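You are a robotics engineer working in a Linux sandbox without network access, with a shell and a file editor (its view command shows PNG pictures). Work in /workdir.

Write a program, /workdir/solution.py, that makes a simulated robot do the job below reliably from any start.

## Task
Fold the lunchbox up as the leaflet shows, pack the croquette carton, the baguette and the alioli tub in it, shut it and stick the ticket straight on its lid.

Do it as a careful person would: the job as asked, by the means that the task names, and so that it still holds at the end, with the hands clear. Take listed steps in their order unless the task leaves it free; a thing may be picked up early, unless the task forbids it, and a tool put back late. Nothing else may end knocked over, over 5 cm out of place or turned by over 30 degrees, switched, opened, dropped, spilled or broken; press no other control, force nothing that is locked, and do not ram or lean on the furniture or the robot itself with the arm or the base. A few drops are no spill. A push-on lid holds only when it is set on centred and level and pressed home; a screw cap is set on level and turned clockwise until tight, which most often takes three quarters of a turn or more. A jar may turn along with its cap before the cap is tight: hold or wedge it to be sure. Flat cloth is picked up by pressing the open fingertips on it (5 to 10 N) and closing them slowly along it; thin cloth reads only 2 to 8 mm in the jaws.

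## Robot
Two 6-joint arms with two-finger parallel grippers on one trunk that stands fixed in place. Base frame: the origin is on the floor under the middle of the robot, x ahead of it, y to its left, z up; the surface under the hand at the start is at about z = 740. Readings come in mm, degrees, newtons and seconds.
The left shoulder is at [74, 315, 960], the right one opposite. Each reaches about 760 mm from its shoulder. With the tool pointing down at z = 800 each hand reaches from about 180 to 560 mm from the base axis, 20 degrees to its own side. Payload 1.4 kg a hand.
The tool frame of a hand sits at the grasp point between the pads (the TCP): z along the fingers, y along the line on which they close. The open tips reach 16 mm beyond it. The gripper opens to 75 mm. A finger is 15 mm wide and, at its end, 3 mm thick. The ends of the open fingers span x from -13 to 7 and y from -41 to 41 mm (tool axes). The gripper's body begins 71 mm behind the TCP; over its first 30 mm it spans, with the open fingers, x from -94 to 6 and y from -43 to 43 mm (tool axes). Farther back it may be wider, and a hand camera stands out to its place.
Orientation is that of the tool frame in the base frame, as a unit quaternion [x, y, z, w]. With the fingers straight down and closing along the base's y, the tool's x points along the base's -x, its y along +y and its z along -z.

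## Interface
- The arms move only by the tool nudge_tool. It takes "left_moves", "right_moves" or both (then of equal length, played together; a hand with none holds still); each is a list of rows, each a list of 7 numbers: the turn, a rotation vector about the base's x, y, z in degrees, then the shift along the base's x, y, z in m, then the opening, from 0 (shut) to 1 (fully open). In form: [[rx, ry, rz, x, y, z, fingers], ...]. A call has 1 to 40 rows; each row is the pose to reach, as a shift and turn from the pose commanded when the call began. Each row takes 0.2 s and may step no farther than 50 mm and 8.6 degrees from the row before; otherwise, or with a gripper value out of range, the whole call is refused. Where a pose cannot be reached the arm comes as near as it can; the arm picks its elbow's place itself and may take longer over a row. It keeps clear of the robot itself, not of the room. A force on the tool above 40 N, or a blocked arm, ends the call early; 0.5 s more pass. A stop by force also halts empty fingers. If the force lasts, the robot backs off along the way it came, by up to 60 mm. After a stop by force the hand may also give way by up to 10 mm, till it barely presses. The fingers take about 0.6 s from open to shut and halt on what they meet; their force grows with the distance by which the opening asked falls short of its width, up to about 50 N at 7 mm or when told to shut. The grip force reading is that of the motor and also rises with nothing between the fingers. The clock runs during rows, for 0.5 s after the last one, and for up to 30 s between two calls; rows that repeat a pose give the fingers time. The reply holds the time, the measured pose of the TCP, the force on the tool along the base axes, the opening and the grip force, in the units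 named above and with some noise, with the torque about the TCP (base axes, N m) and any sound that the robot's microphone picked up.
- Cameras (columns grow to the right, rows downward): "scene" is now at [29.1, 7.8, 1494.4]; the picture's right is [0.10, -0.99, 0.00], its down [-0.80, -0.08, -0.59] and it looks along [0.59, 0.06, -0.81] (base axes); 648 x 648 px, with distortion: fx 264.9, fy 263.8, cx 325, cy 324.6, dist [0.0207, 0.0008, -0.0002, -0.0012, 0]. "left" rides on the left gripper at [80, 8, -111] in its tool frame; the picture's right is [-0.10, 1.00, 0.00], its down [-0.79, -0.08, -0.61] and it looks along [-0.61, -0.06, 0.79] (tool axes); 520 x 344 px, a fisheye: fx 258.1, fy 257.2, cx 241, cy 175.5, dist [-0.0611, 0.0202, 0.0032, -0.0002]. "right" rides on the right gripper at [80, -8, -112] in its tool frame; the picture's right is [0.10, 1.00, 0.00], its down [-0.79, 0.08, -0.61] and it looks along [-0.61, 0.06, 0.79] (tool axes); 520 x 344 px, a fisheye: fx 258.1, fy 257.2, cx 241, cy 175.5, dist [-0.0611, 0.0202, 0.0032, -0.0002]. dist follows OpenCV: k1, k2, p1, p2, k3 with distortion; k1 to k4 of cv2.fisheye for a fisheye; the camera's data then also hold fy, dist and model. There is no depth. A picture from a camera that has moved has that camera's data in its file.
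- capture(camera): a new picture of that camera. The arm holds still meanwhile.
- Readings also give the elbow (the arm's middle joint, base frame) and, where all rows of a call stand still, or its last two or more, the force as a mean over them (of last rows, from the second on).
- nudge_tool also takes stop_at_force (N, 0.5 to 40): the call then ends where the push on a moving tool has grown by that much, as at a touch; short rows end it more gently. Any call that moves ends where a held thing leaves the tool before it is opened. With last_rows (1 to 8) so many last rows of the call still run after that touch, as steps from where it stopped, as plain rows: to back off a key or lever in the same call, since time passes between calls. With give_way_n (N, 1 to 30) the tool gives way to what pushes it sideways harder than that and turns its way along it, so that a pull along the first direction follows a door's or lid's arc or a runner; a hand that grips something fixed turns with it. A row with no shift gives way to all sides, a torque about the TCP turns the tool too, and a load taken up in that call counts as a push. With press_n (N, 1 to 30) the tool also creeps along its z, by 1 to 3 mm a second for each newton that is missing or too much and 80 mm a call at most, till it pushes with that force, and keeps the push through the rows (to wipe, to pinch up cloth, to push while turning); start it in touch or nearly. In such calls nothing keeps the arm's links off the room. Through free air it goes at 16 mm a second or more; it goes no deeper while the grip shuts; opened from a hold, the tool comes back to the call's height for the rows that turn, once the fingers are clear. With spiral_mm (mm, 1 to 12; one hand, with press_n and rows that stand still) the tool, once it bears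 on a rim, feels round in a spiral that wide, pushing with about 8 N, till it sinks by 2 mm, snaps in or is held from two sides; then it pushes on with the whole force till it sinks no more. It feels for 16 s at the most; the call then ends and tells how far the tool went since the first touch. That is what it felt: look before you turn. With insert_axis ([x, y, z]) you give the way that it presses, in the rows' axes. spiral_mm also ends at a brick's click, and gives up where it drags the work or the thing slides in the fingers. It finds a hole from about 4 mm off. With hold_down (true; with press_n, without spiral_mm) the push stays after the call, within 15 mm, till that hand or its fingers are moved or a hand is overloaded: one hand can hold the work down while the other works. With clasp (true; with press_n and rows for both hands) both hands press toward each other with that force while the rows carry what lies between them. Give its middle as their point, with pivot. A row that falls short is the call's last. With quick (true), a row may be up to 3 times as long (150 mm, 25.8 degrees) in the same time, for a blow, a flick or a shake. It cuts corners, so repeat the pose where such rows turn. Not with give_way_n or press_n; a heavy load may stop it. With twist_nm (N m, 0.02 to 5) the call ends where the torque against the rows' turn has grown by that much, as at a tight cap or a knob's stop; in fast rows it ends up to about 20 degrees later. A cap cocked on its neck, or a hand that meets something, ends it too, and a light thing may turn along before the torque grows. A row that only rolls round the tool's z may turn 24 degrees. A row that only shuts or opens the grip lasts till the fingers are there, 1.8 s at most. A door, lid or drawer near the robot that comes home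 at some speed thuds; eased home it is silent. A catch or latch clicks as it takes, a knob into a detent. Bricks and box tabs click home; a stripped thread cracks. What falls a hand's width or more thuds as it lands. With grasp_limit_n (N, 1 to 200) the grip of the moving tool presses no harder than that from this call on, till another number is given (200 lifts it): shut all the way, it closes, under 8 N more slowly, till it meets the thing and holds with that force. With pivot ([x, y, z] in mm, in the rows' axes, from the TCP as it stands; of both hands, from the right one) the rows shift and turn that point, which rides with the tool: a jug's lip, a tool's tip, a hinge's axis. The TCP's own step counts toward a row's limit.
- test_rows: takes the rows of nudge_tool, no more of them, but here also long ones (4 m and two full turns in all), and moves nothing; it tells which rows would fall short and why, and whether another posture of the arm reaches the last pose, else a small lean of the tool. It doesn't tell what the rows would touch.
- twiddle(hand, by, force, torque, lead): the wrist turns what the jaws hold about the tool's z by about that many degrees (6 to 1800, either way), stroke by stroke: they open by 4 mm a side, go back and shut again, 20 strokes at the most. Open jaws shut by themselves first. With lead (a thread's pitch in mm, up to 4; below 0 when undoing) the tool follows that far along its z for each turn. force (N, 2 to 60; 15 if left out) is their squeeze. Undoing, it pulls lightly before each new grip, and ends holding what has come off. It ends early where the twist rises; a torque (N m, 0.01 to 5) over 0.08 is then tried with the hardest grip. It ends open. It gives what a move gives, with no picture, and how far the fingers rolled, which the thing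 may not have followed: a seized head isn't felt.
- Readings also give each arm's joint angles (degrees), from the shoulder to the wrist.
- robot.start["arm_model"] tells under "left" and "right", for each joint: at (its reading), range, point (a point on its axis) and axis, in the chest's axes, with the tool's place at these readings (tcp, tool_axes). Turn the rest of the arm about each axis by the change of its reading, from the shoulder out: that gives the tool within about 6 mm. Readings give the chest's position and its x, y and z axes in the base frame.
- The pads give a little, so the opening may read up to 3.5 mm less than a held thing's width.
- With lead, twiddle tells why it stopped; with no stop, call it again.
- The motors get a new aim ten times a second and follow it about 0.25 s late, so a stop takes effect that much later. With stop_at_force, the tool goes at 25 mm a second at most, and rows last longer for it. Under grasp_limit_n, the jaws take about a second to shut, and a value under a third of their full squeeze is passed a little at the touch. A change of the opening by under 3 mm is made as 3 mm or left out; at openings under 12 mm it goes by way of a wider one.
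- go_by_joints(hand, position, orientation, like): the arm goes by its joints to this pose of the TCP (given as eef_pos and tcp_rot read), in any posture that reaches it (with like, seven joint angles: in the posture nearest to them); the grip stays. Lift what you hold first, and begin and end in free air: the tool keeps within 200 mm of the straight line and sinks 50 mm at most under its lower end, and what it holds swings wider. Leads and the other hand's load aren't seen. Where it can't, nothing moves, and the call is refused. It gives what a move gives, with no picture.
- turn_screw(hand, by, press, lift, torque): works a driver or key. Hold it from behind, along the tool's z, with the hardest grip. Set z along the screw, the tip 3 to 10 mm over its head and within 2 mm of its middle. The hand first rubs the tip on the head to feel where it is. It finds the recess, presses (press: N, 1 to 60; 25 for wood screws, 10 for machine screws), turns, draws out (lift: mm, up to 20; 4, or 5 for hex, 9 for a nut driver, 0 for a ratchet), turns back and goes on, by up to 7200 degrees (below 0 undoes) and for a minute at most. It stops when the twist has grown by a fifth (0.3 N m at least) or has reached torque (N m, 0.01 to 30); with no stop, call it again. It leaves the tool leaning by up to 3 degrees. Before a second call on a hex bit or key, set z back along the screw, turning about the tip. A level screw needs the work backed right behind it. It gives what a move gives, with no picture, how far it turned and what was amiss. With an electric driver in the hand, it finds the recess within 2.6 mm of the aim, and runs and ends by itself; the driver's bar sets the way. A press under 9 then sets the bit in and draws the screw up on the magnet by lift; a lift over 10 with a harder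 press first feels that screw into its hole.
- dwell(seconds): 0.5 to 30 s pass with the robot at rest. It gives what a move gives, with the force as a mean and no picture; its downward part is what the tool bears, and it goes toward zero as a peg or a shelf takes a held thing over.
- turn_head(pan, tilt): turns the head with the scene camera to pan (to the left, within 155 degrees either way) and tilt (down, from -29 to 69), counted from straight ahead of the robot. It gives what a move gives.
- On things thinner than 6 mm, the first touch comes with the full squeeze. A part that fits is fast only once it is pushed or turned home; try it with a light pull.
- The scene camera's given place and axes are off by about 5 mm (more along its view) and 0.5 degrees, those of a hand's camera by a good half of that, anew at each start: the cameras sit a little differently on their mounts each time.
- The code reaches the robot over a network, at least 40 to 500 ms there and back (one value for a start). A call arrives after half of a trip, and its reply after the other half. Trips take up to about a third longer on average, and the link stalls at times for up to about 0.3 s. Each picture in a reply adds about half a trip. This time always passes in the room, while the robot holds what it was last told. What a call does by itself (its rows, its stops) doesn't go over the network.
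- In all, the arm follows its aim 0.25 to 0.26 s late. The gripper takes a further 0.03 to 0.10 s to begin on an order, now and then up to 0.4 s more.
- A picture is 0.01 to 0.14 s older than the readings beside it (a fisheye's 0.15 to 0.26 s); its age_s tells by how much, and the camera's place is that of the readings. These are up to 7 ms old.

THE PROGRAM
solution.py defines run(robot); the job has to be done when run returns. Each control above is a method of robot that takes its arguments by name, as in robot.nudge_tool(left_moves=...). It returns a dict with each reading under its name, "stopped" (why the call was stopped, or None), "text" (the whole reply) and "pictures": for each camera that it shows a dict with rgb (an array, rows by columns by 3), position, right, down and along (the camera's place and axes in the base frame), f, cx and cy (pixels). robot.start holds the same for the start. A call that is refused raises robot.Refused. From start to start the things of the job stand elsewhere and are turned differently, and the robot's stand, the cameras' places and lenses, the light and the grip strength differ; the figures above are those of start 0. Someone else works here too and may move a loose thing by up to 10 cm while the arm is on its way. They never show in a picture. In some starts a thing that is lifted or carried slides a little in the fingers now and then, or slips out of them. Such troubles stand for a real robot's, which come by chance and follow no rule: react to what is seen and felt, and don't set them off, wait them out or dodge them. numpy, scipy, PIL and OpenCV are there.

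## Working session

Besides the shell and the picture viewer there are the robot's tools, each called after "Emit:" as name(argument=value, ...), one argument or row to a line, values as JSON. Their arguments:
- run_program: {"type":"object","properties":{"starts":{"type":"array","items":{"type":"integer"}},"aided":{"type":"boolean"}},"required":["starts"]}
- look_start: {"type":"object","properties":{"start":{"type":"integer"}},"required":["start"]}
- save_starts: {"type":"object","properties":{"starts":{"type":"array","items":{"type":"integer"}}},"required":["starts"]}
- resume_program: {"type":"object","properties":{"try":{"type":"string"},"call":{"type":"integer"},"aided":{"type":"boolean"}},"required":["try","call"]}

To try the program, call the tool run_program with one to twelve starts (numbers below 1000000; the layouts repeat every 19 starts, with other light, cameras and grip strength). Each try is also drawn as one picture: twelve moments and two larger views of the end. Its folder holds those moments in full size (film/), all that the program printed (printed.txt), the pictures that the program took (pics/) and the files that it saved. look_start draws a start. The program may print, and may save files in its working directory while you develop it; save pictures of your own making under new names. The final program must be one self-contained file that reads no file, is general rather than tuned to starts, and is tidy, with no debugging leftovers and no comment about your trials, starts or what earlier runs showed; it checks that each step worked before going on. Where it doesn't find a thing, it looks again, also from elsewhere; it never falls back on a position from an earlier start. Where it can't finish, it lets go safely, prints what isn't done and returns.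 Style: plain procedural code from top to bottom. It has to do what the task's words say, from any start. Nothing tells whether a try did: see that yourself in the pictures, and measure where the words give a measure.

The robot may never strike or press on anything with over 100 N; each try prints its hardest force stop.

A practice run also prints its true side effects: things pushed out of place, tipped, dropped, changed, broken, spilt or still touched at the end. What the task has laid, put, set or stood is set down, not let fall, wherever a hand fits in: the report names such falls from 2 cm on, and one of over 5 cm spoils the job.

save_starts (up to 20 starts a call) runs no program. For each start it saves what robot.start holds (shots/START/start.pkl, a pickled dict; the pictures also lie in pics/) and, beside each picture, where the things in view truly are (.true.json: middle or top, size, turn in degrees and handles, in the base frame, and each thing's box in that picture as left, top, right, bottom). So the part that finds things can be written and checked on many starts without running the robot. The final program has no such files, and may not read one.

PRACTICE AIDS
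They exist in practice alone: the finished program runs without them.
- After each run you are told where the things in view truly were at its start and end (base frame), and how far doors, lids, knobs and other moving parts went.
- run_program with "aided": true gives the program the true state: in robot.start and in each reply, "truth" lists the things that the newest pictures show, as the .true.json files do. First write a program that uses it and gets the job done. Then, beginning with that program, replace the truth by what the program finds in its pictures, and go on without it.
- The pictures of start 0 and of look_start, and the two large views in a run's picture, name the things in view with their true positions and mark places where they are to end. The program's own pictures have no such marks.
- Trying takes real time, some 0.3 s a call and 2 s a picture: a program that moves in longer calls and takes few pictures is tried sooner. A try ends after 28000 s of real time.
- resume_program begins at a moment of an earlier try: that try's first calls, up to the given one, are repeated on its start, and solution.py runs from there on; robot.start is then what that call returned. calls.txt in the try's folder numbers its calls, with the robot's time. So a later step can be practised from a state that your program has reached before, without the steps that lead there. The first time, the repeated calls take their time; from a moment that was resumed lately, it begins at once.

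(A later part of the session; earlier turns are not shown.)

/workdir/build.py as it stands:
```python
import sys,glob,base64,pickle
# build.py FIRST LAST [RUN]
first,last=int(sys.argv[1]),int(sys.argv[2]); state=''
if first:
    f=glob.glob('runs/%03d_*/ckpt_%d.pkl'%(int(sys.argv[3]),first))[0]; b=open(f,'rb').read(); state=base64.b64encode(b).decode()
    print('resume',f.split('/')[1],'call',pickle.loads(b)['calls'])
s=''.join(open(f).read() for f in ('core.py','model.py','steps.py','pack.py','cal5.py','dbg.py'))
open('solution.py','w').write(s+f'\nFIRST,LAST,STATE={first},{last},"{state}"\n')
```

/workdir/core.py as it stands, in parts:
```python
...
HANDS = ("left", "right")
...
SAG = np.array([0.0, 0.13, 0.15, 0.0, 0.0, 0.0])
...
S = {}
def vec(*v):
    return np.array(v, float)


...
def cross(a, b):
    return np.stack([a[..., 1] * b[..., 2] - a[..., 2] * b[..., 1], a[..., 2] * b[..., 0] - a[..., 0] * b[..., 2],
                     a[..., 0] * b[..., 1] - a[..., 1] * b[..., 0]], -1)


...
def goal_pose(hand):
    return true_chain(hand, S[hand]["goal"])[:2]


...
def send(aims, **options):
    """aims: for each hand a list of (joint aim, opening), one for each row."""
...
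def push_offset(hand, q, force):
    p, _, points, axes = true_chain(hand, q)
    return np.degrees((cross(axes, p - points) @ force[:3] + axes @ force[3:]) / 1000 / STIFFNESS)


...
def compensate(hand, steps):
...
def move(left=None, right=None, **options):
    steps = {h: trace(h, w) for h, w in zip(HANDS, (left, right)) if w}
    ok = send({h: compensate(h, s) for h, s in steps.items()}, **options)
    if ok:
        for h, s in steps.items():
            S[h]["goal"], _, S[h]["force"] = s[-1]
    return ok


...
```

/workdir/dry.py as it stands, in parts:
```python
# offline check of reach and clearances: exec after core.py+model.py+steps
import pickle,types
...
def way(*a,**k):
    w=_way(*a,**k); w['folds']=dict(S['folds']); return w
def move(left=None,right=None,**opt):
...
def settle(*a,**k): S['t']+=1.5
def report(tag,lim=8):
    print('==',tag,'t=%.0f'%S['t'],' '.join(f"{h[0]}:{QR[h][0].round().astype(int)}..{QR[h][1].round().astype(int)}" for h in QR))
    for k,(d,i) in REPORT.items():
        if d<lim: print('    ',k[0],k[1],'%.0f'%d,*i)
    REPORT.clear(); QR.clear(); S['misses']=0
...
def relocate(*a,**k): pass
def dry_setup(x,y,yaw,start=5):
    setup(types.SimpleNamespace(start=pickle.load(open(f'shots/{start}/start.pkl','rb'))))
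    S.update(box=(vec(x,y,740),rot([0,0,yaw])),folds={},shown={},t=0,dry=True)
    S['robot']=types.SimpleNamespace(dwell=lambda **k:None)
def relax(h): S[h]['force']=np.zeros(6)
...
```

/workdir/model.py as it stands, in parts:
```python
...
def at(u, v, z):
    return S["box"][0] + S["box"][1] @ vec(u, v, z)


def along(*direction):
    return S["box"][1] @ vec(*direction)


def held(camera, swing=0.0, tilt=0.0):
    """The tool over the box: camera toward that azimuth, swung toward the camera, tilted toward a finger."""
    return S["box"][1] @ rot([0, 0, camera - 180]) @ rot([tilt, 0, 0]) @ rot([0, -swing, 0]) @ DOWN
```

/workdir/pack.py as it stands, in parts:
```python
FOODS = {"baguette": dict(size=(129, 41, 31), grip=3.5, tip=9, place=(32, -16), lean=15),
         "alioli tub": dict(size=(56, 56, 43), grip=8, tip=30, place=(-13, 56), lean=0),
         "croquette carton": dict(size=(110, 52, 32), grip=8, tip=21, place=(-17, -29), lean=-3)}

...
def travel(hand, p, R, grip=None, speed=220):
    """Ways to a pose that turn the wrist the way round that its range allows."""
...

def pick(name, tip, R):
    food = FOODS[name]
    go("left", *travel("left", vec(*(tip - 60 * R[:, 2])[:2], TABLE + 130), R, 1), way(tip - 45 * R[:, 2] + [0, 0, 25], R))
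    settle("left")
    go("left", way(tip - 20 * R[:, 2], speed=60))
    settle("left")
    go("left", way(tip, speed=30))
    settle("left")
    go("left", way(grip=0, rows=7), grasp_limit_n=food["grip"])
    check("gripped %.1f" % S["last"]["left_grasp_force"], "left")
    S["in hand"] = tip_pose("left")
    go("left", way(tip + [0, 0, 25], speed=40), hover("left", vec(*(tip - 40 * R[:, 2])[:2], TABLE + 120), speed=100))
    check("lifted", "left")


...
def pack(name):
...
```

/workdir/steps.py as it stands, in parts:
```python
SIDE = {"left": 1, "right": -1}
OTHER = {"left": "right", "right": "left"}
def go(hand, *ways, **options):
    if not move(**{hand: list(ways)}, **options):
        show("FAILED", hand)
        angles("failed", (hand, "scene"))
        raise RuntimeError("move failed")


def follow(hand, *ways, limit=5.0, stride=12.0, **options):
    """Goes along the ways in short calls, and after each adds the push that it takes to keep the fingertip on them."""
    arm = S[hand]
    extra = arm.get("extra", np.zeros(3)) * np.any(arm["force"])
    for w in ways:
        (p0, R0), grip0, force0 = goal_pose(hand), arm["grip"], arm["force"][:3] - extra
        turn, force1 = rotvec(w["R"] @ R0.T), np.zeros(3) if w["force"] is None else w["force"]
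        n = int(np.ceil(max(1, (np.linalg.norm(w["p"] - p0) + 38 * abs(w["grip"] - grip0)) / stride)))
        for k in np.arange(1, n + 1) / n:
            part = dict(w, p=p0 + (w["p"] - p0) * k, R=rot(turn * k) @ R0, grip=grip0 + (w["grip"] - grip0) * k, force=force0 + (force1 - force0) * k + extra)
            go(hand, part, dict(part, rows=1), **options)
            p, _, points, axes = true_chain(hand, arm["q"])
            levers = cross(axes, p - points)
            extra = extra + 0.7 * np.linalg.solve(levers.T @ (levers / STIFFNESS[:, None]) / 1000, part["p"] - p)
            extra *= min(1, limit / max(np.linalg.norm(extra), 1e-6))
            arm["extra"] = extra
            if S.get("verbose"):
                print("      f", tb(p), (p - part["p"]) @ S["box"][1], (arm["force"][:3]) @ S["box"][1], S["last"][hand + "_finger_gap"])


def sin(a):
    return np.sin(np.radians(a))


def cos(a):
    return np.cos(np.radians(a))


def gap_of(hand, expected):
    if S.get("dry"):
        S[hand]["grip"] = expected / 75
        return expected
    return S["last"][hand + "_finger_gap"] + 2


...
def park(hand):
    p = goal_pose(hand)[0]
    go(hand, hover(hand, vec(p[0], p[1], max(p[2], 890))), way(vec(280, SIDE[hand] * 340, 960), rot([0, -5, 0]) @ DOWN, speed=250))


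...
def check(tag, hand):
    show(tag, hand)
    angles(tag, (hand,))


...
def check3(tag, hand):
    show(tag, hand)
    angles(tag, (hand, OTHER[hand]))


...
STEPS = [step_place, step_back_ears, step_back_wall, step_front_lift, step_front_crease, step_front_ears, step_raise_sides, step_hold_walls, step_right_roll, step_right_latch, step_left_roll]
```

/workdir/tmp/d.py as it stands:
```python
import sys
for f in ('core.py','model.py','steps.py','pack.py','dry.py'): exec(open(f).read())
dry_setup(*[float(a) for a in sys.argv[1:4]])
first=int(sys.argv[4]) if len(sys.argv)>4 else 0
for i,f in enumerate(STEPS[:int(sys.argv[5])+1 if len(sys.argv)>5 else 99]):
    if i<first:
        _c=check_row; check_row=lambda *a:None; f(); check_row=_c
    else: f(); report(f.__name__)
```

Emit:
resume_program(
  try="055_start5",
  call=380,
  aided=true,
)

```text
start 5: the program ran to its end; ended at 626 s after 158 calls; force stops 0; side effects: none; picture: runs/056_start5/film.png
truly, at the start (base frame, mm): lunchbox middle [352.0, 15.0, 741.0], turned -94.0 degrees; croquette carton middle [649.0, 225.0, 756.0], turned -86.0 degrees; lunchbox inside top [356.0, 14.0, 743.0], turned -94.0 degrees; baguette middle [661.0, 354.0, 755.0], turned 151.0 degrees; alioli tub middle [465.0, 390.0, 762.0], turned 42.0 degrees; ticket middle [598.0, -298.0, 815.0], turned -98.0 degrees; lunchbox left inner wall middle [365.0, 218.0, 741.0], turned to 0.0 degrees (shut 90.0, open 0.0); lunchbox right front ear middle [252.0, -107.0, 741.0], turned to -0.0 degrees (shut 90.0, open 0.0); lunchbox left wall top middle [363.0, 184.0, 741.0], turned to 0.0 degrees (shut 90.0, open 0.0); lunchbox left outer wall middle [361.0, 149.0, 741.0], turned to 0.0 degrees (shut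 90.0, open 0.0); lunchbox front wall middle [260.0, 21.0, 741.0], turned to 0.0 degrees (shut 90.0, open 0.0); lunchbox right outer wall middle [343.0, -120.0, 741.0], turned to 0.0 degrees (shut 90.0, open 0.0); lunchbox right wall top middle [341.0, -155.0, 741.0], turned to 0.0 degrees (shut 90.0, open 0.0); lunchbox left back ear middle [452.0, 136.0, 741.0], turned to 0.0 degrees (shut 90.0, open 0.0); lunchbox left front ear middle [269.0, 148.0, 741.0], turned to -0.0 degrees (shut 90.0, open 0.0); lunchbox right inner wall middle [339.0, -189.0, 741.0], turned to 0.0 degrees (shut 90.0, open 0.0)
truly, at the end (base frame, mm): lunchbox middle [394.0, -1.0, 741.0], turned -89.0 degrees; croquette carton middle [378.0, -29.0, 780.0], turned -88.0 degrees; baguette middle [426.0, -15.0, 758.0], turned 93.0 degrees; alioli tub middle [382.0, 53.0, 765.0], turned -59.0 degrees; ticket middle [598.0, -298.0, 815.0], turned -98.0 degrees; lunchbox left lid wing middle [457.0, 116.0, 865.0], turned to -0.1 degrees (shut 90.0, open 0.0); lunchbox left wall top middle [393.0, 99.0, 805.0], turned to 87.0 degrees (shut 90.0, open 0.0); lunchbox left outer wall middle [393.0, 103.0, 773.0], turned to 89.6 degrees (shut 90.0, open 0.0); lunchbox left inner wall middle [393.0, 96.0, 774.0], turned to 92.4 degrees (shut 90.0, open 0.0); lunchbox lid middle [459.0, 0.0, 864.0], turned to -1.4 degrees (shut 90.0, open 0.0); lunchbox tuck flap middle [463.0, 0.0, 952.0], turned to -0.2 degrees (shut 90.0, open 0.0); lunchbox front wall middle [333.0, -2.0, 773.0], turned to 89.3 degrees (shut 90.0, open 0.0); lunchbox back wall middle [456.0, 0.0, 773.0], turned to 89.1 degrees (shut 90.0, open 0.0); lunchbox right lid wing middle [461.0, -115.0, 865.0], turned to -0.1 degrees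 (shut 90.0, open 0.0); lunchbox right wall top middle [396.0, -101.0, 805.0], turned to 90.0 degrees (shut 90.0, open 0.0); lunchbox right inner wall middle [396.0, -97.0, 773.0], turned to 89.3 degrees (shut 90.0, open 0.0)
truly, parts that move: lunchbox left inner wall turns from 90 (shut) to 0 (open) degrees: 0 at the start, 0 to 110.6 on the way, 92.4 at the end; lunchbox right front ear turns from 90 (shut) to 0 (open) degrees: -0 at the start, -0 to 90.2 on the way, 89.5 at the end; lunchbox left wall top turns from 90 (shut) to 0 (open) degrees: 0 at the start, 0 to 99.1 on the way, 87 at the end; lunchbox left outer wall turns from 90 (shut) to 0 (open) degrees: 0 at the start, 0 to 90.4 on the way, 89.6 at the end; lunchbox front wall turns from 90 (shut) to 0 (open) degrees: 0 at the start, 0 to 89.3 on the way, 89.3 at the end; lunchbox right outer wall turns from 90 (shut) to 0 (open) degrees: 0 at the start, 0 to 90.4 on the way, 89.6 at the end; lunchbox right wall top turns from 90 (shut) to 0 (open) degrees: 0 at the start, 0 to 97.9 on the way, 90 at the end; lunchbox left back ear turns from 90 (shut) to 0 (open) degrees: 0 at the start, 0 to 91.7 on the way, 89.5 at the end
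 0.9]  back=89 front=89 LI=92 LO=90 LT=87 lid=-1 RI=89 RT=90
down t=559 l tip [-11.7  53.3  34.6] err [ 1.4 -0.8 -0.2] rot 0.3 F [-0. -0. -0.] M [4. 2. 0.] gap 53.4
  ## down #486 [394.2  -1.    1.1] tilt 2 back=89 front=89 LI=92 LO=90 LT=87 lid=-2 RFE=90 RI=89 RT=90
left t=563 l tip [ -8.2  66.8 132.6] err [ 4.8 -2.9  2.6] rot 1.6 F [-1. -1. -2.] M [ 3. -5.  1.] gap 59.4
  ## left #489 [394.4  -1.    0.9]  back=89 front=89 LI=92 LO=90 LT=87 lid=-2 RI=89 RT=90
  ## at #491 [394.4  -1.    0.9]  back=89 front=89 LI=92 LO=90 LT=87 lid=-2 RT=90
   foods | bagu [ 31.4 -14.4  18. ] yaw 2 tilt 0 | alio [-12.6  55.2  25. ] yaw 30 tilt 0 | croq [258.  222.2  16. ] yaw 3 tilt 0
  ## spot #493 [394.3  -1.    0.9]  back=89 front=89 lid=-2 RI=89 RO=90 RT=90
on top t=579 l tip [255.2 222.4  36.6] err [-2.8  0.2  1.6] rot 0.5 F [ 1. -1.  8.] M [ 9.  3. -1.] gap 49.2
  ## on top #500 [394.3  -1.    0.8]  back=89 LI=92 LO=90 LT=87 lid=-2 RT=90
dragged t=582 l tip [152.  236.7  38.3] err [ 2.9 -1.   3.3] rot 0.9 F [ 4. -1.  4.] M [ 8.  2. -3.] gap 49.2
  ## dragged #502 [394.4  -1.    0.9]  back=89 front=89 LI=92 LO=90 LT=87 lid=-2 RT=90
  ## spot #505 [394.3  -1.    0.9]  back=89 front=89 lid=-2 RI=89 RO=90 RT=90
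gripped 12.7 t=602 l tip [163.6 241.4  20.8] err [-0.3  0.6 -1.1] rot 0.2 F [ 3. -0. -1.] M [ 1. -3.  1.] gap 51.3
  ## gripped 12.7 #518 [394.3  -1.    0.8]  back=89 LI=92 LO=90 LT=87 lid=-2 RT=90
lifted t=605 l tip [163.5 248.  118.2] err [ 2.4 -0.7 -1.8] rot 0.7 F [-1. -1. -3.] M [-1. -7.  3.] gap 51.3
  ## lifted #520 [394.3  -1.    0.8]  back=89 LI=92 LO=90 LT=87 lid=-2 RT=90
above t=614 l tip [-17.8 -29.5  92.4] err [-0.8  1.3 -0.4] rot 0.2 F [ 4. -2. -1.] M [ 3. -0. -3.] gap 51.3
  ## above #527 [394.3  -1.    0.9]  back=89 front=89 LT=87 lid=-2 RBE=90 RI=89 RO=90 RT=90
down t=619 l tip [-13.1 -35.6  37.8] err [ 3.9 -4.7 11.9] rot 1.5 F [-2.  2.  6.] M [ -3. -10.   0.] gap 51.3
  ## down #532 [394.3  -1.    0.9]  back=89 front=89 LI=92 LT=87 lid=-3 RBE=90 RI=89 RO=90 RT=90
left t=623 l tip [ -9.8 -17.5 132.9] err [ 3.4 -2.3  2.9] rot 1.3 F [ 1.  0. -1.] M [ 1. -6.  3.] gap 57.3
  ## left #535 [394.3  -1.    0.9]  back=89 front=89 LT=87 lid=-1 RFE=90 RI=89 RO=90 RT=90
  ## at #537 [394.4  -1.    0.9]  back=89 front=89 LI=92 LO=90 LT=87 lid=-1 RT=90
   foods | bagu [ 31.4 -14.4  18. ] yaw 2 tilt 0 | alio [-11.6  54.2  25. ] yaw 30 tilt 0 | croq [-16.8 -27.7  40. ] yaw 1 tilt 24
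  ## at #538 [394.4  -1.    0.9]  back=89 front=89 LI=92 LO=90 LT=87 lid=-1 RT=90
```

```bash
cd /workdir && grep -v '##' runs/056_start5/printed.txt | cut -c1-150 | head -22; python3 tmp/sheet.py 56 l 0 30 4
```

```text
===== 11 step_pack call 380
gripped 0.0 t=455 l tip [278.4 346.   11. ] err [ 0.1 -1.2 -0.3] rot 0.2 F [1. 0. 0.] M [ 0.  2. -1.] gap 47.1
lifted t=457 l tip [261.5 361.4 127.3] err [3.5 2.4 7.3] rot 1.3 F [-0. -1. -1.] M [ 4. -0.  7.] gap 16.2
above t=464 l tip [-12.1 221.   79. ] err [-2.   1.3 -0.4] rot 0.9 F [-2.  0. -1.] M [-1.  1. -3.] gap 0.0
down t=470 l tip [ -7.8 219.8  13. ] err [2.3 0.1 0.6] rot 0.3 F [-0.  1. -0.] M [3. 6. 1.] gap 0.0
left t=474 l tip [  0.9 264.6 131.9] err [11.   0.9  1.9] rot 2.5 F [-0. -0. -0.] M [ 3. -3.  4.] gap 6.0
gripped 0.0 t=498 l tip [276.8 342.8  11.3] err [ 1.1 -1.1  0.3] rot 0.3 F [-0.  0.  1.] M [ 3. -3. -1.] gap 48.0
lifted t=500 l tip [259.6 351.7 118.1] err [ 1.8 -1.  -1.9] rot 0.5 F [-1. -0. -2.] M [ 1. -2.  8.] gap 36.9
above t=509 l tip [ 30.2 -19.1  80.4] err [-1.7  0.9 -1.6] rot 0.5 F [ 2. -2. -0.] M [2. 6. 1.] gap 36.9
down t=515 l tip [ 32.4 -21.5  15.5] err [ 0.5 -1.4  0.5] rot 0.4 F [0. 0. 0.] M [ 0.  4. -6.] gap 36.9
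left t=519 l tip [ 22.2  10.7 139.5] err [ 7.1 -6.7  9.5] rot 2.7 F [-0. -1. -0.] M [ 2. -4.  5.] gap 42.9
   foods | bagu [ 31.1 -14.5  18. ] yaw 2 tilt 0 | alio [ 77.7 389.8  22. ] yaw -49 tilt 0 | croq [259.  221.8  16. ] yaw 3 tilt 0
gripped 8.4 t=542 l tip [ 77.7 390.2  29.5] err [-1.9 -0.  -1.3] rot 0.3 F [-2. -0.  0.] M [-2. -1. -2.] gap 53.4
lifted t=544 l tip [ 74.8 389.2 119.4] err [ 3.4  0.7 -0.6] rot 0.9 F [-0.  0. -3.] M [ 1. -2.  4.] gap 53.4
above t=554 l tip [-12.7  53.  103.4] err [ 0.3 -1.2  1.6] rot 0.4 F [0. 0. 2.] M [ 5.  2. -2.] gap 53.4
down t=559 l tip [-11.7  53.3  34.6] err [ 1.4 -0.8 -0.2] rot 0.3 F [-0. -0. -0.] M [4. 2. 0.] gap 53.4
left t=563 l tip [ -8.2  66.8 132.6] err [ 4.8 -2.9  2.6] rot 1.6 F [-1. -1. -2.] M [ 3. -5.  1.] gap 59.4
   foods | bagu [ 31.4 -14.4  18. ] yaw 2 tilt 0 | alio [-12.6  55.2  25. ] yaw 30 tilt 0 | croq [258.  222.2  16. ] yaw 3 tilt 0
on top t=579 l tip [255.2 222.4  36.6] err [-2.8  0.2  1.6] rot 0.5 F [ 1. -1.  8.] M [ 9.  3. -1.] gap 49.2
dragged t=582 l tip [152.  236.7  38.3] err [ 2.9 -1.   3.3] rot 0.9 F [ 4. -1.  4.] M [ 8.  2. -3.] gap 49.2
gripped 12.7 t=602 l tip [163.6 241.4  20.8] err [-0.3  0.6 -1.1] rot 0.2 F [ 3. -0. -1.] M [ 1. -3.  1.] gap 51.3
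lifted t=605 l tip [163.5 248.  118.2] err [ 2.4 -0.7 -1.8] rot 0.7 F [-1. -1. -3.] M [-1. -7.  3.] gap 51.3
25 pics
```

View /workdir/tmp/a.png

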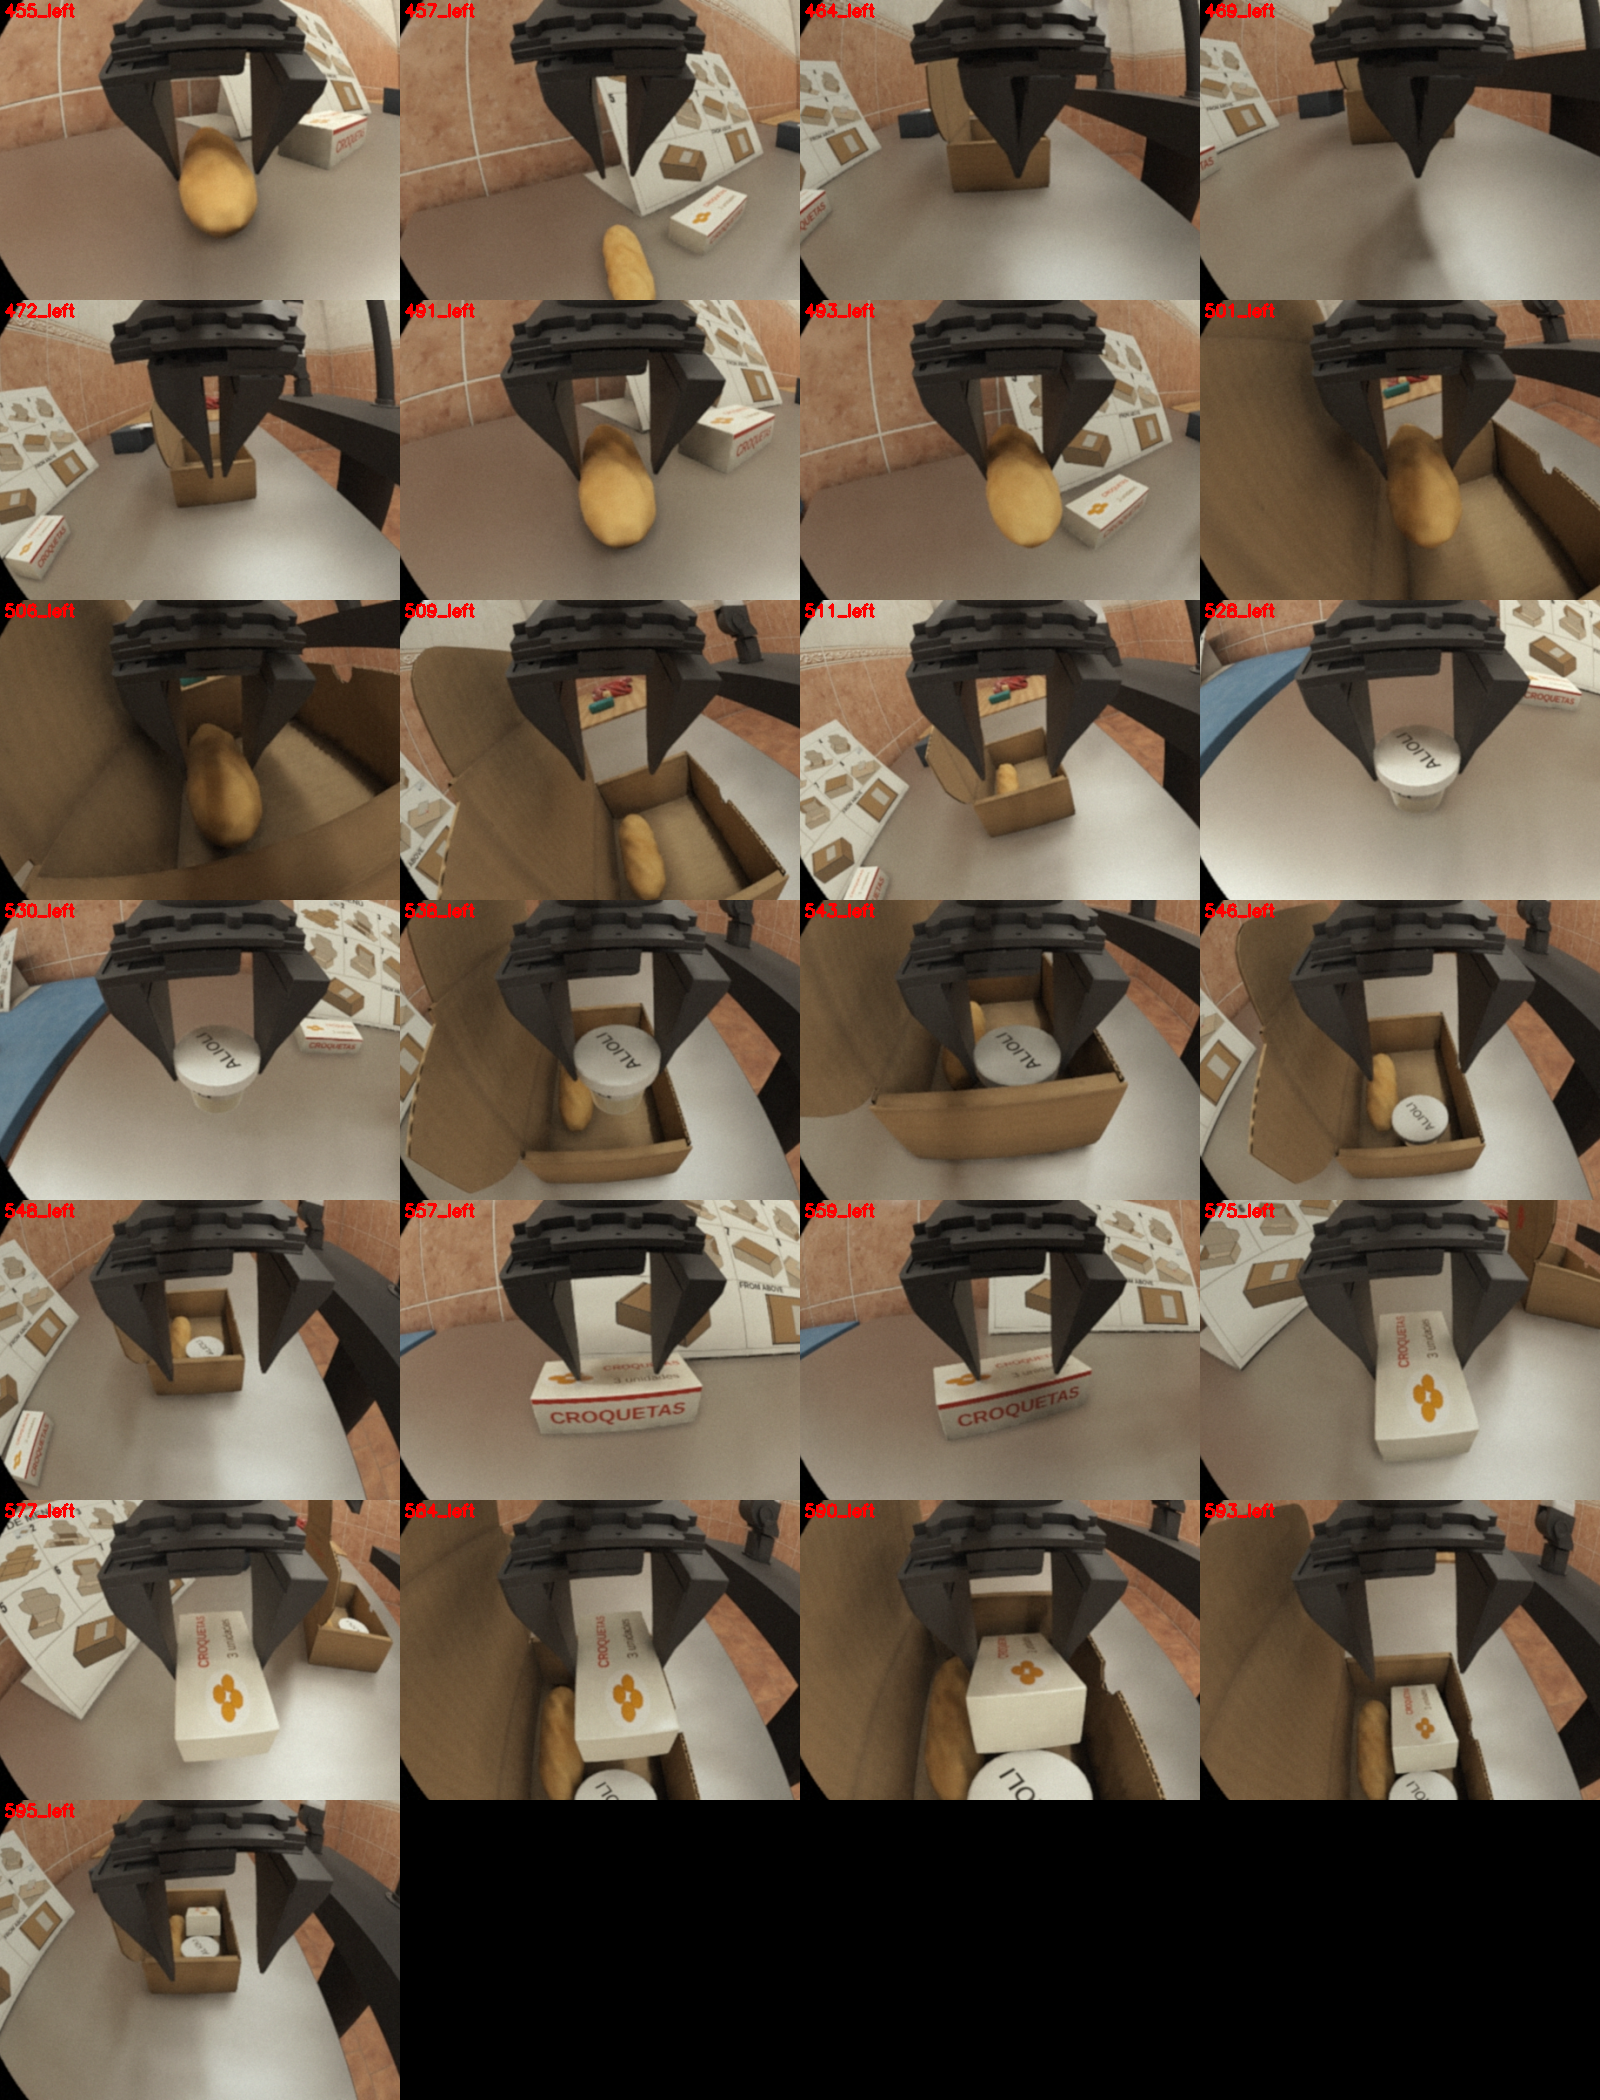

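```bash
cd /workdir
python3 - <<'E'
s=open('pack.py').read()
s=s.replace('''         "alioli tub": dict(size=(56, 56, 43), grip=8, tip=30, place=(-13, 56), lean=0),
         "croquette carton": dict(size=(110, 52, 32), grip=8, tip=21, place=(-17, -29), lean=-3)}''','''         "croquette carton": dict(size=(110, 52, 32), grip=7, tip=21, place=(-17, -28), lean=-3),
         "alioli tub": dict(size=(56, 56, 43), grip=7, tip=30, place=(-12, 57), lean=0)}''')
s=s.replace('''    go("left", way(grip=0, rows=7), grasp_limit_n=food["grip"])
''','''    shut_gently("left", food["grip"])
''')
s=s.replace('''def pick(name''','''def shut_gently(hand, limit):
    for _ in range(6):
        before = S["last"][hand + "_finger_gap"]
        go(hand, way(grip=0, rows=4), grasp_limit_n=limit)
        if before - S["last"][hand + "_finger_gap"] < 1:
            break
    return gap_of(hand, 45)


def pick(name''')
s=s.replace('''        pick(name, tip, R)
        if swing > 30:''','''        pick(name, tip, R)
        if gap_of("left", 45) < 25:
            continue
        if swing > 30:''')
open('pack.py','w').write(s)

s=open('steps.py').read()
s=s.replace('def follow(hand, *ways, limit=5.0, stride=12.0, **options):','def follow(hand, *ways, limit=5.0, stride=12.0, braced=False, **options):')
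s=s.replace('''            go(hand, part, dict(part, rows=1), **options)
''','''            if braced:
                brace(OTHER[hand], -part["force"], part["p"])
            go(hand, part, dict(part, rows=1), **options)
''')
s=s.replace('''def follow(''','''def brace(hand, force, point):
    """With its next move, the other hand is told to bear this force."""
    arm = S[hand]
    wrench = np.r_[force, np.cross(point - goal_pose(hand)[0], force)]
    S["braced"] = {hand: [(arm["goal"] + push_offset(hand, arm["goal"], wrench) - SAG, arm["grip"])]}


def follow(''',1)
open('steps.py','w').write(s)
c=open('core.py').read()
c=c.replace('''    ok = send({h: compensate(h, s) for h, s in steps.items()}, **options)''','''    ok = send({**S.pop("braced", {}), **{h: compensate(h, s) for h, s in steps.items()}}, **options)''')
open('core.py','w').write(c)
E
cat > lid.py <<'E'


def lid_pose(hand):
    return held(180 - 90 * SIDE[hand], {"left": 74, "right": 56}[hand])


def on_lid(hand, v, forward=0.0, gap=None, **options):
    """The hand beside the upright lid, its front fingertip so far ahead of the lid's middle plane."""
    height = {"left": 110, "right": 132}[hand]
    lean = S["folds"]["back"] + S["folds"].get("lid", 0) - 90
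    u = 62 - (height - 64.5) * sin(lean) - forward + (gap or 0) / 2
    return way(at(u, SIDE[hand] * v, height), lid_pose(hand), None if gap is None else gap / 75, **options)


def clamp_lid(hand):
    w = on_lid(hand, 175, 20, 40)
    go(hand, *travel(hand, w["p"] + [0, 0, 40], held(180 - 90 * SIDE[hand], 35), 0.55), w)
    settle(hand)
    go(hand, on_lid(hand, 68, 20, 40, speed=70))
    settle(hand)
    go(hand, way(grip=0, rows=5), grasp_limit_n=200)
    check("clamped", hand)


def fold_wing(hand):
    s = SIDE[hand]

    def on(angle, radius, gap, push):
        S["folds"][hand + " wing"] = max(angle, 0)
        force = -push * along(cos(angle), s * sin(angle), 0)
        return on_lid(hand, 91.7 + radius * cos(angle) + 2 * sin(angle), radius * sin(angle) - 2 * cos(angle), gap, force=force, speed=45, lever=gap / 2 * np.sign(lid_pose(hand)[:, 1] @ along(-1, 0, 0)))

    w = on_lid(hand, 175, -22, 0)
    if np.linalg.norm(goal_pose(hand)[0] - w["p"]) > 60:
        go(hand, *travel(hand, w["p"] + [0, 0, 40], held(180 - 90 * s, 35), 0))
    go(hand, w, on_lid(hand, 122, -22, 0, speed=80))
    settle(hand)
    follow(hand, on(0, 30, 0, 0.5), on(25, 31, 0, 2), on(50, 32, 18, 2.5), on(75, 33, 44, 3), braced=True)
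    check3("half", hand)
    follow(hand, on(100, 34, 46, 3), on(125, 35, 40, 3.5), on(145, 36, 28, 3.5), braced=True)
    check3("swept", hand)
    brace(OTHER[hand], np.zeros(3), w["p"])
    S["folds"][hand + " wing"] = 175
    go(hand, on_lid(hand, 58, 4, 0, rows=6), grasp_limit_n=200)
    check3("clamped", hand)


def leave_lid(hand):
    relax(hand)
    move(**{hand: [on_lid(hand, 62, 34, 44, rows=4)]})
    if S["folds"].get(hand + " wing", 0) > 20:
        S["folds"][hand + " wing"] = 92
    go(hand, on_lid(hand, 100, 36, 50, speed=60), on_lid(hand, 175, 25, 50, speed=100))


def step_wings():
    clamp_lid("left")
    fold_wing("right")
    leave_lid("left")
    fold_wing("left")
    leave_lid("right")
    relocate(("right",))


def on_tuck(lid, tuck, radius, lean, gap=None, force=(0, 0), **options):
    """The right hand's front fingertip on the tuck flap; without a gap, its back fingertip lies on the lid."""
    S["folds"].update(lid=lid, tuck=max(tuck, 0))
    knee = vec(62 - 120 * sin(lid), 64.5 + 120 * cos(lid))
    tip = knee + radius * vec(-sin(lid + tuck), cos(lid + tuck)) + 1.5 * vec(cos(lid + tuck), sin(lid + tuck))
    if gap is None:
        gap = (1.5 + (knee - tip) @ vec(cos(lid), sin(lid))) / cos(lid - lean)
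    R = held(270, 15, -lean)
    p = at(tip[0] + gap / 2 * cos(lean), -35, tip[1] + gap / 2 * sin(lean))
    return way(p, R, gap / 75, along(force[0], 0, force[1]), lever=gap / 2 * np.sign(R[:, 1] @ along(-1, 0, 0)), **{"speed": 45, **options})


def step_tuck():
    lid = S["folds"]["back"] + S["folds"].get("lid", 0) - 90
    w = on_tuck(lid, 0, 30, -8, 0)
    p = w["p"] + along(22, 0, 0)
    go("right", way(at(70, -190, 230), held(270, 35), 0), way(p + along(0, -80, 10), w["R"]), way(p, speed=80))
    settle("right")
    follow("right", *[on_tuck(lid, f, r, lean, gap, (-push * cos(f), -push * sin(f))) for f, r, lean, gap, push in
                      ((0, 30, -8, 0, 0.5), (25, 32, -6, 0, 2.5), (50, 34, -3, 14, 3.5), (75, 36, 0, 42, 4))], braced=True)
    check3("half", "right")
    follow("right", *[on_tuck(lid, f, 38, 0, gap, (-push * cos(f), -push * sin(f))) for f, gap, push in ((92, 46, 4.5), (106, 42, 5))], braced=True)
    check3("creased", "right")
    S["lean"] = lid


def step_shut():
    S["folds"]["lid"] = S["lean"] + 90 - S["folds"]["back"]
    leave_lid("left")
    go("left", way(at(0, 230, 170), held(110, 40)))
    check3("alone", "right")
    for lid, force in ((15, (1, -5)), (30, (1, -5)), (45, (1, -4)), (58, (1, -3)), (70, (1, -3))):
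        follow("right", on_tuck(lid, 112, 38, 0.42 * lid, None, force))
        check3("lid %d" % lid, "right")

    def on_top(lid, lean, gap, press):
        S["folds"].update(lid=lid, tuck=92)
        R = held(270, 15, -lean)
        p = at(62 - 86 * sin(lid) + 1.5 * cos(lid) - gap / 2 * cos(lean), -35, 64.5 + 86 * cos(lid) + 1.5 * sin(lid) - gap / 2 * sin(lean))
        return way(p, R, gap / 75, vec(0, 0, -press), lever=-gap / 2 * np.sign(R[:, 1] @ along(-1, 0, 0)), speed=45)

    follow("right", on_top(71, 26, 66, 3), on_top(80, 20, 66, 4), on_top(90, 14, 66, 5))
    check3("down", "right")
    go("right", on_top(90, 14, 66, 12), dict(on_top(90, 14, 66, 12), rows=3))
    check3("pressed", "right")
    go("right", way(rows=3), way(goal_pose("right")[0] + [0, 0, 25], speed=40), way(at(-20, -130, 190), held(250, 25)))
    S["robot"].dwell(seconds=3)
    check3("shut", "right")


STEPS += [step_wings, step_tuck, step_shut]
E
sed -i "s/'pack.py',/'pack.py','lid.py',/" build.py tmp/d.py
cat > tmp/d2.py <<'E'
import sys
for f in ('core.py','model.py','steps.py','pack.py','lid.py','dry.py'): exec(open(f).read())
dry_setup(float(sys.argv[1]),0,0)
S['folds'].update(front=89,back=89,lid=-1.5,**{h+' '+n:90 for h in HANDS for n in('front ear','back ear','outer','top','inner')}); S['shown']=dict(S['folds'])
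_c=check_row; check_row=lambda *a:None
park('right'); go('left',*travel('left',at(-20,200,150),held(90,12)))
for f in STEPS[12:int(sys.argv[2])]: f()
check_row=_c
for f in STEPS[int(sys.argv[2]):]: f(); report(f.__name__)
E
python3 tmp/d2.py 394 12
```

```text
== step_wings t=81 l:[  -5   17   82   -1   16 -109]..[ 16  49 113  66  73 -54] r:[ -7  -5  74  28  34 -90]..[ 16  38 110  69  88 -12]
     left lid 0 finger [ 64.  68. 110.]
     left left wing 0 finger [ 64.  68. 110.]
     right lid 0 finger [ 57. -62. 132.]
     right tuck 0 finger [ 57. -63. 132.]
     right right wing 0 finger [  77. -122.  132.]
MISS right 17 [ 475. -152.  967.] [ 15.  42.  46.  86.  65. -74.]
MISS right 113 [ 481. -134.  966.] [ 18.  52.  23.  86.  69. -70.]
MISS right 114 [ 486. -115.  964.] [ 22.  54.  23.  83.  73. -67.]
MISS right 31 [471. -35. 954.] [ 31.  63.   8.  86.  74. -57.]
MISS right 52 [468. -35. 954.] [ 31.  63.   8.  86.  74. -57.]
== step_tuck t=912 r:[  1  29   4  59  39 -88]..[ 34 116  88  86  77 -55]
     right table -187 finger [ -35.  -94. -189.]
     left lid 0 finger [ 60.  58. 110.]
     left tuck 4 finger [ 60.  58. 110.]
     left left wing 1 finger [ 60.  58. 110.]
     right base 0 wrist [ -36.  -93. -189.]
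     right back 0 wrist [ -36.  -93. -189.]
     right tuck 0 finger [ 92. -35. 214.]
MISS right 6 [359. -93. 557.] [ 34. 116.   4.  86.  77. -56.]
MISS right 12 [360. -92. 562.] [ 34. 116.   4.  86.  77. -55.]
MISS right 6 [359. -93. 557.] [ 34. 116.   4.  86.  77. -55.]
MISS right 12 [360. -92. 562.] [ 34. 116.   4.  86.  77. -55.]
MISS right 8 [359. -92. 559.] [ 34. 116.   4.  86.  77. -55.]
== step_shut t=2469 l:[  -6    5   90   -1   16 -109]..[ 11  45 115  63  52 -54] r:[ 25 116   4  86  73 -56]..[ 53 116   4  86 104 -40]
     left lid 5 finger [ 52.  62. 110.]
     left tuck 5 finger [ 58.  59. 110.]
     left left wing 5 finger [ 52.  62. 110.]
     right base 0 wrist [ -36.  -94. -189.]
     right front 0 wrist [ -54.  -64. -174.]
     right back 0 wrist [ -36.  -94. -189.]
     right tuck 0 wrist [ -69.  -54. -178.]
     right left front ear 0 wrist [ -55.  -66. -177.]
     right left back ear 8 wrist [ -54.  -65. -175.]
     right left outer 0 wrist [ -55.  -66. -177.]
     right left inner 0 wrist [ -55.  -67. -178.]
     right left wing 3 wrist [ -69.  -60. -182.]
     right right back ear 7 wrist [ -24. -122. -184.]
     right table -189 finger [ -19. -127. -184.]
```

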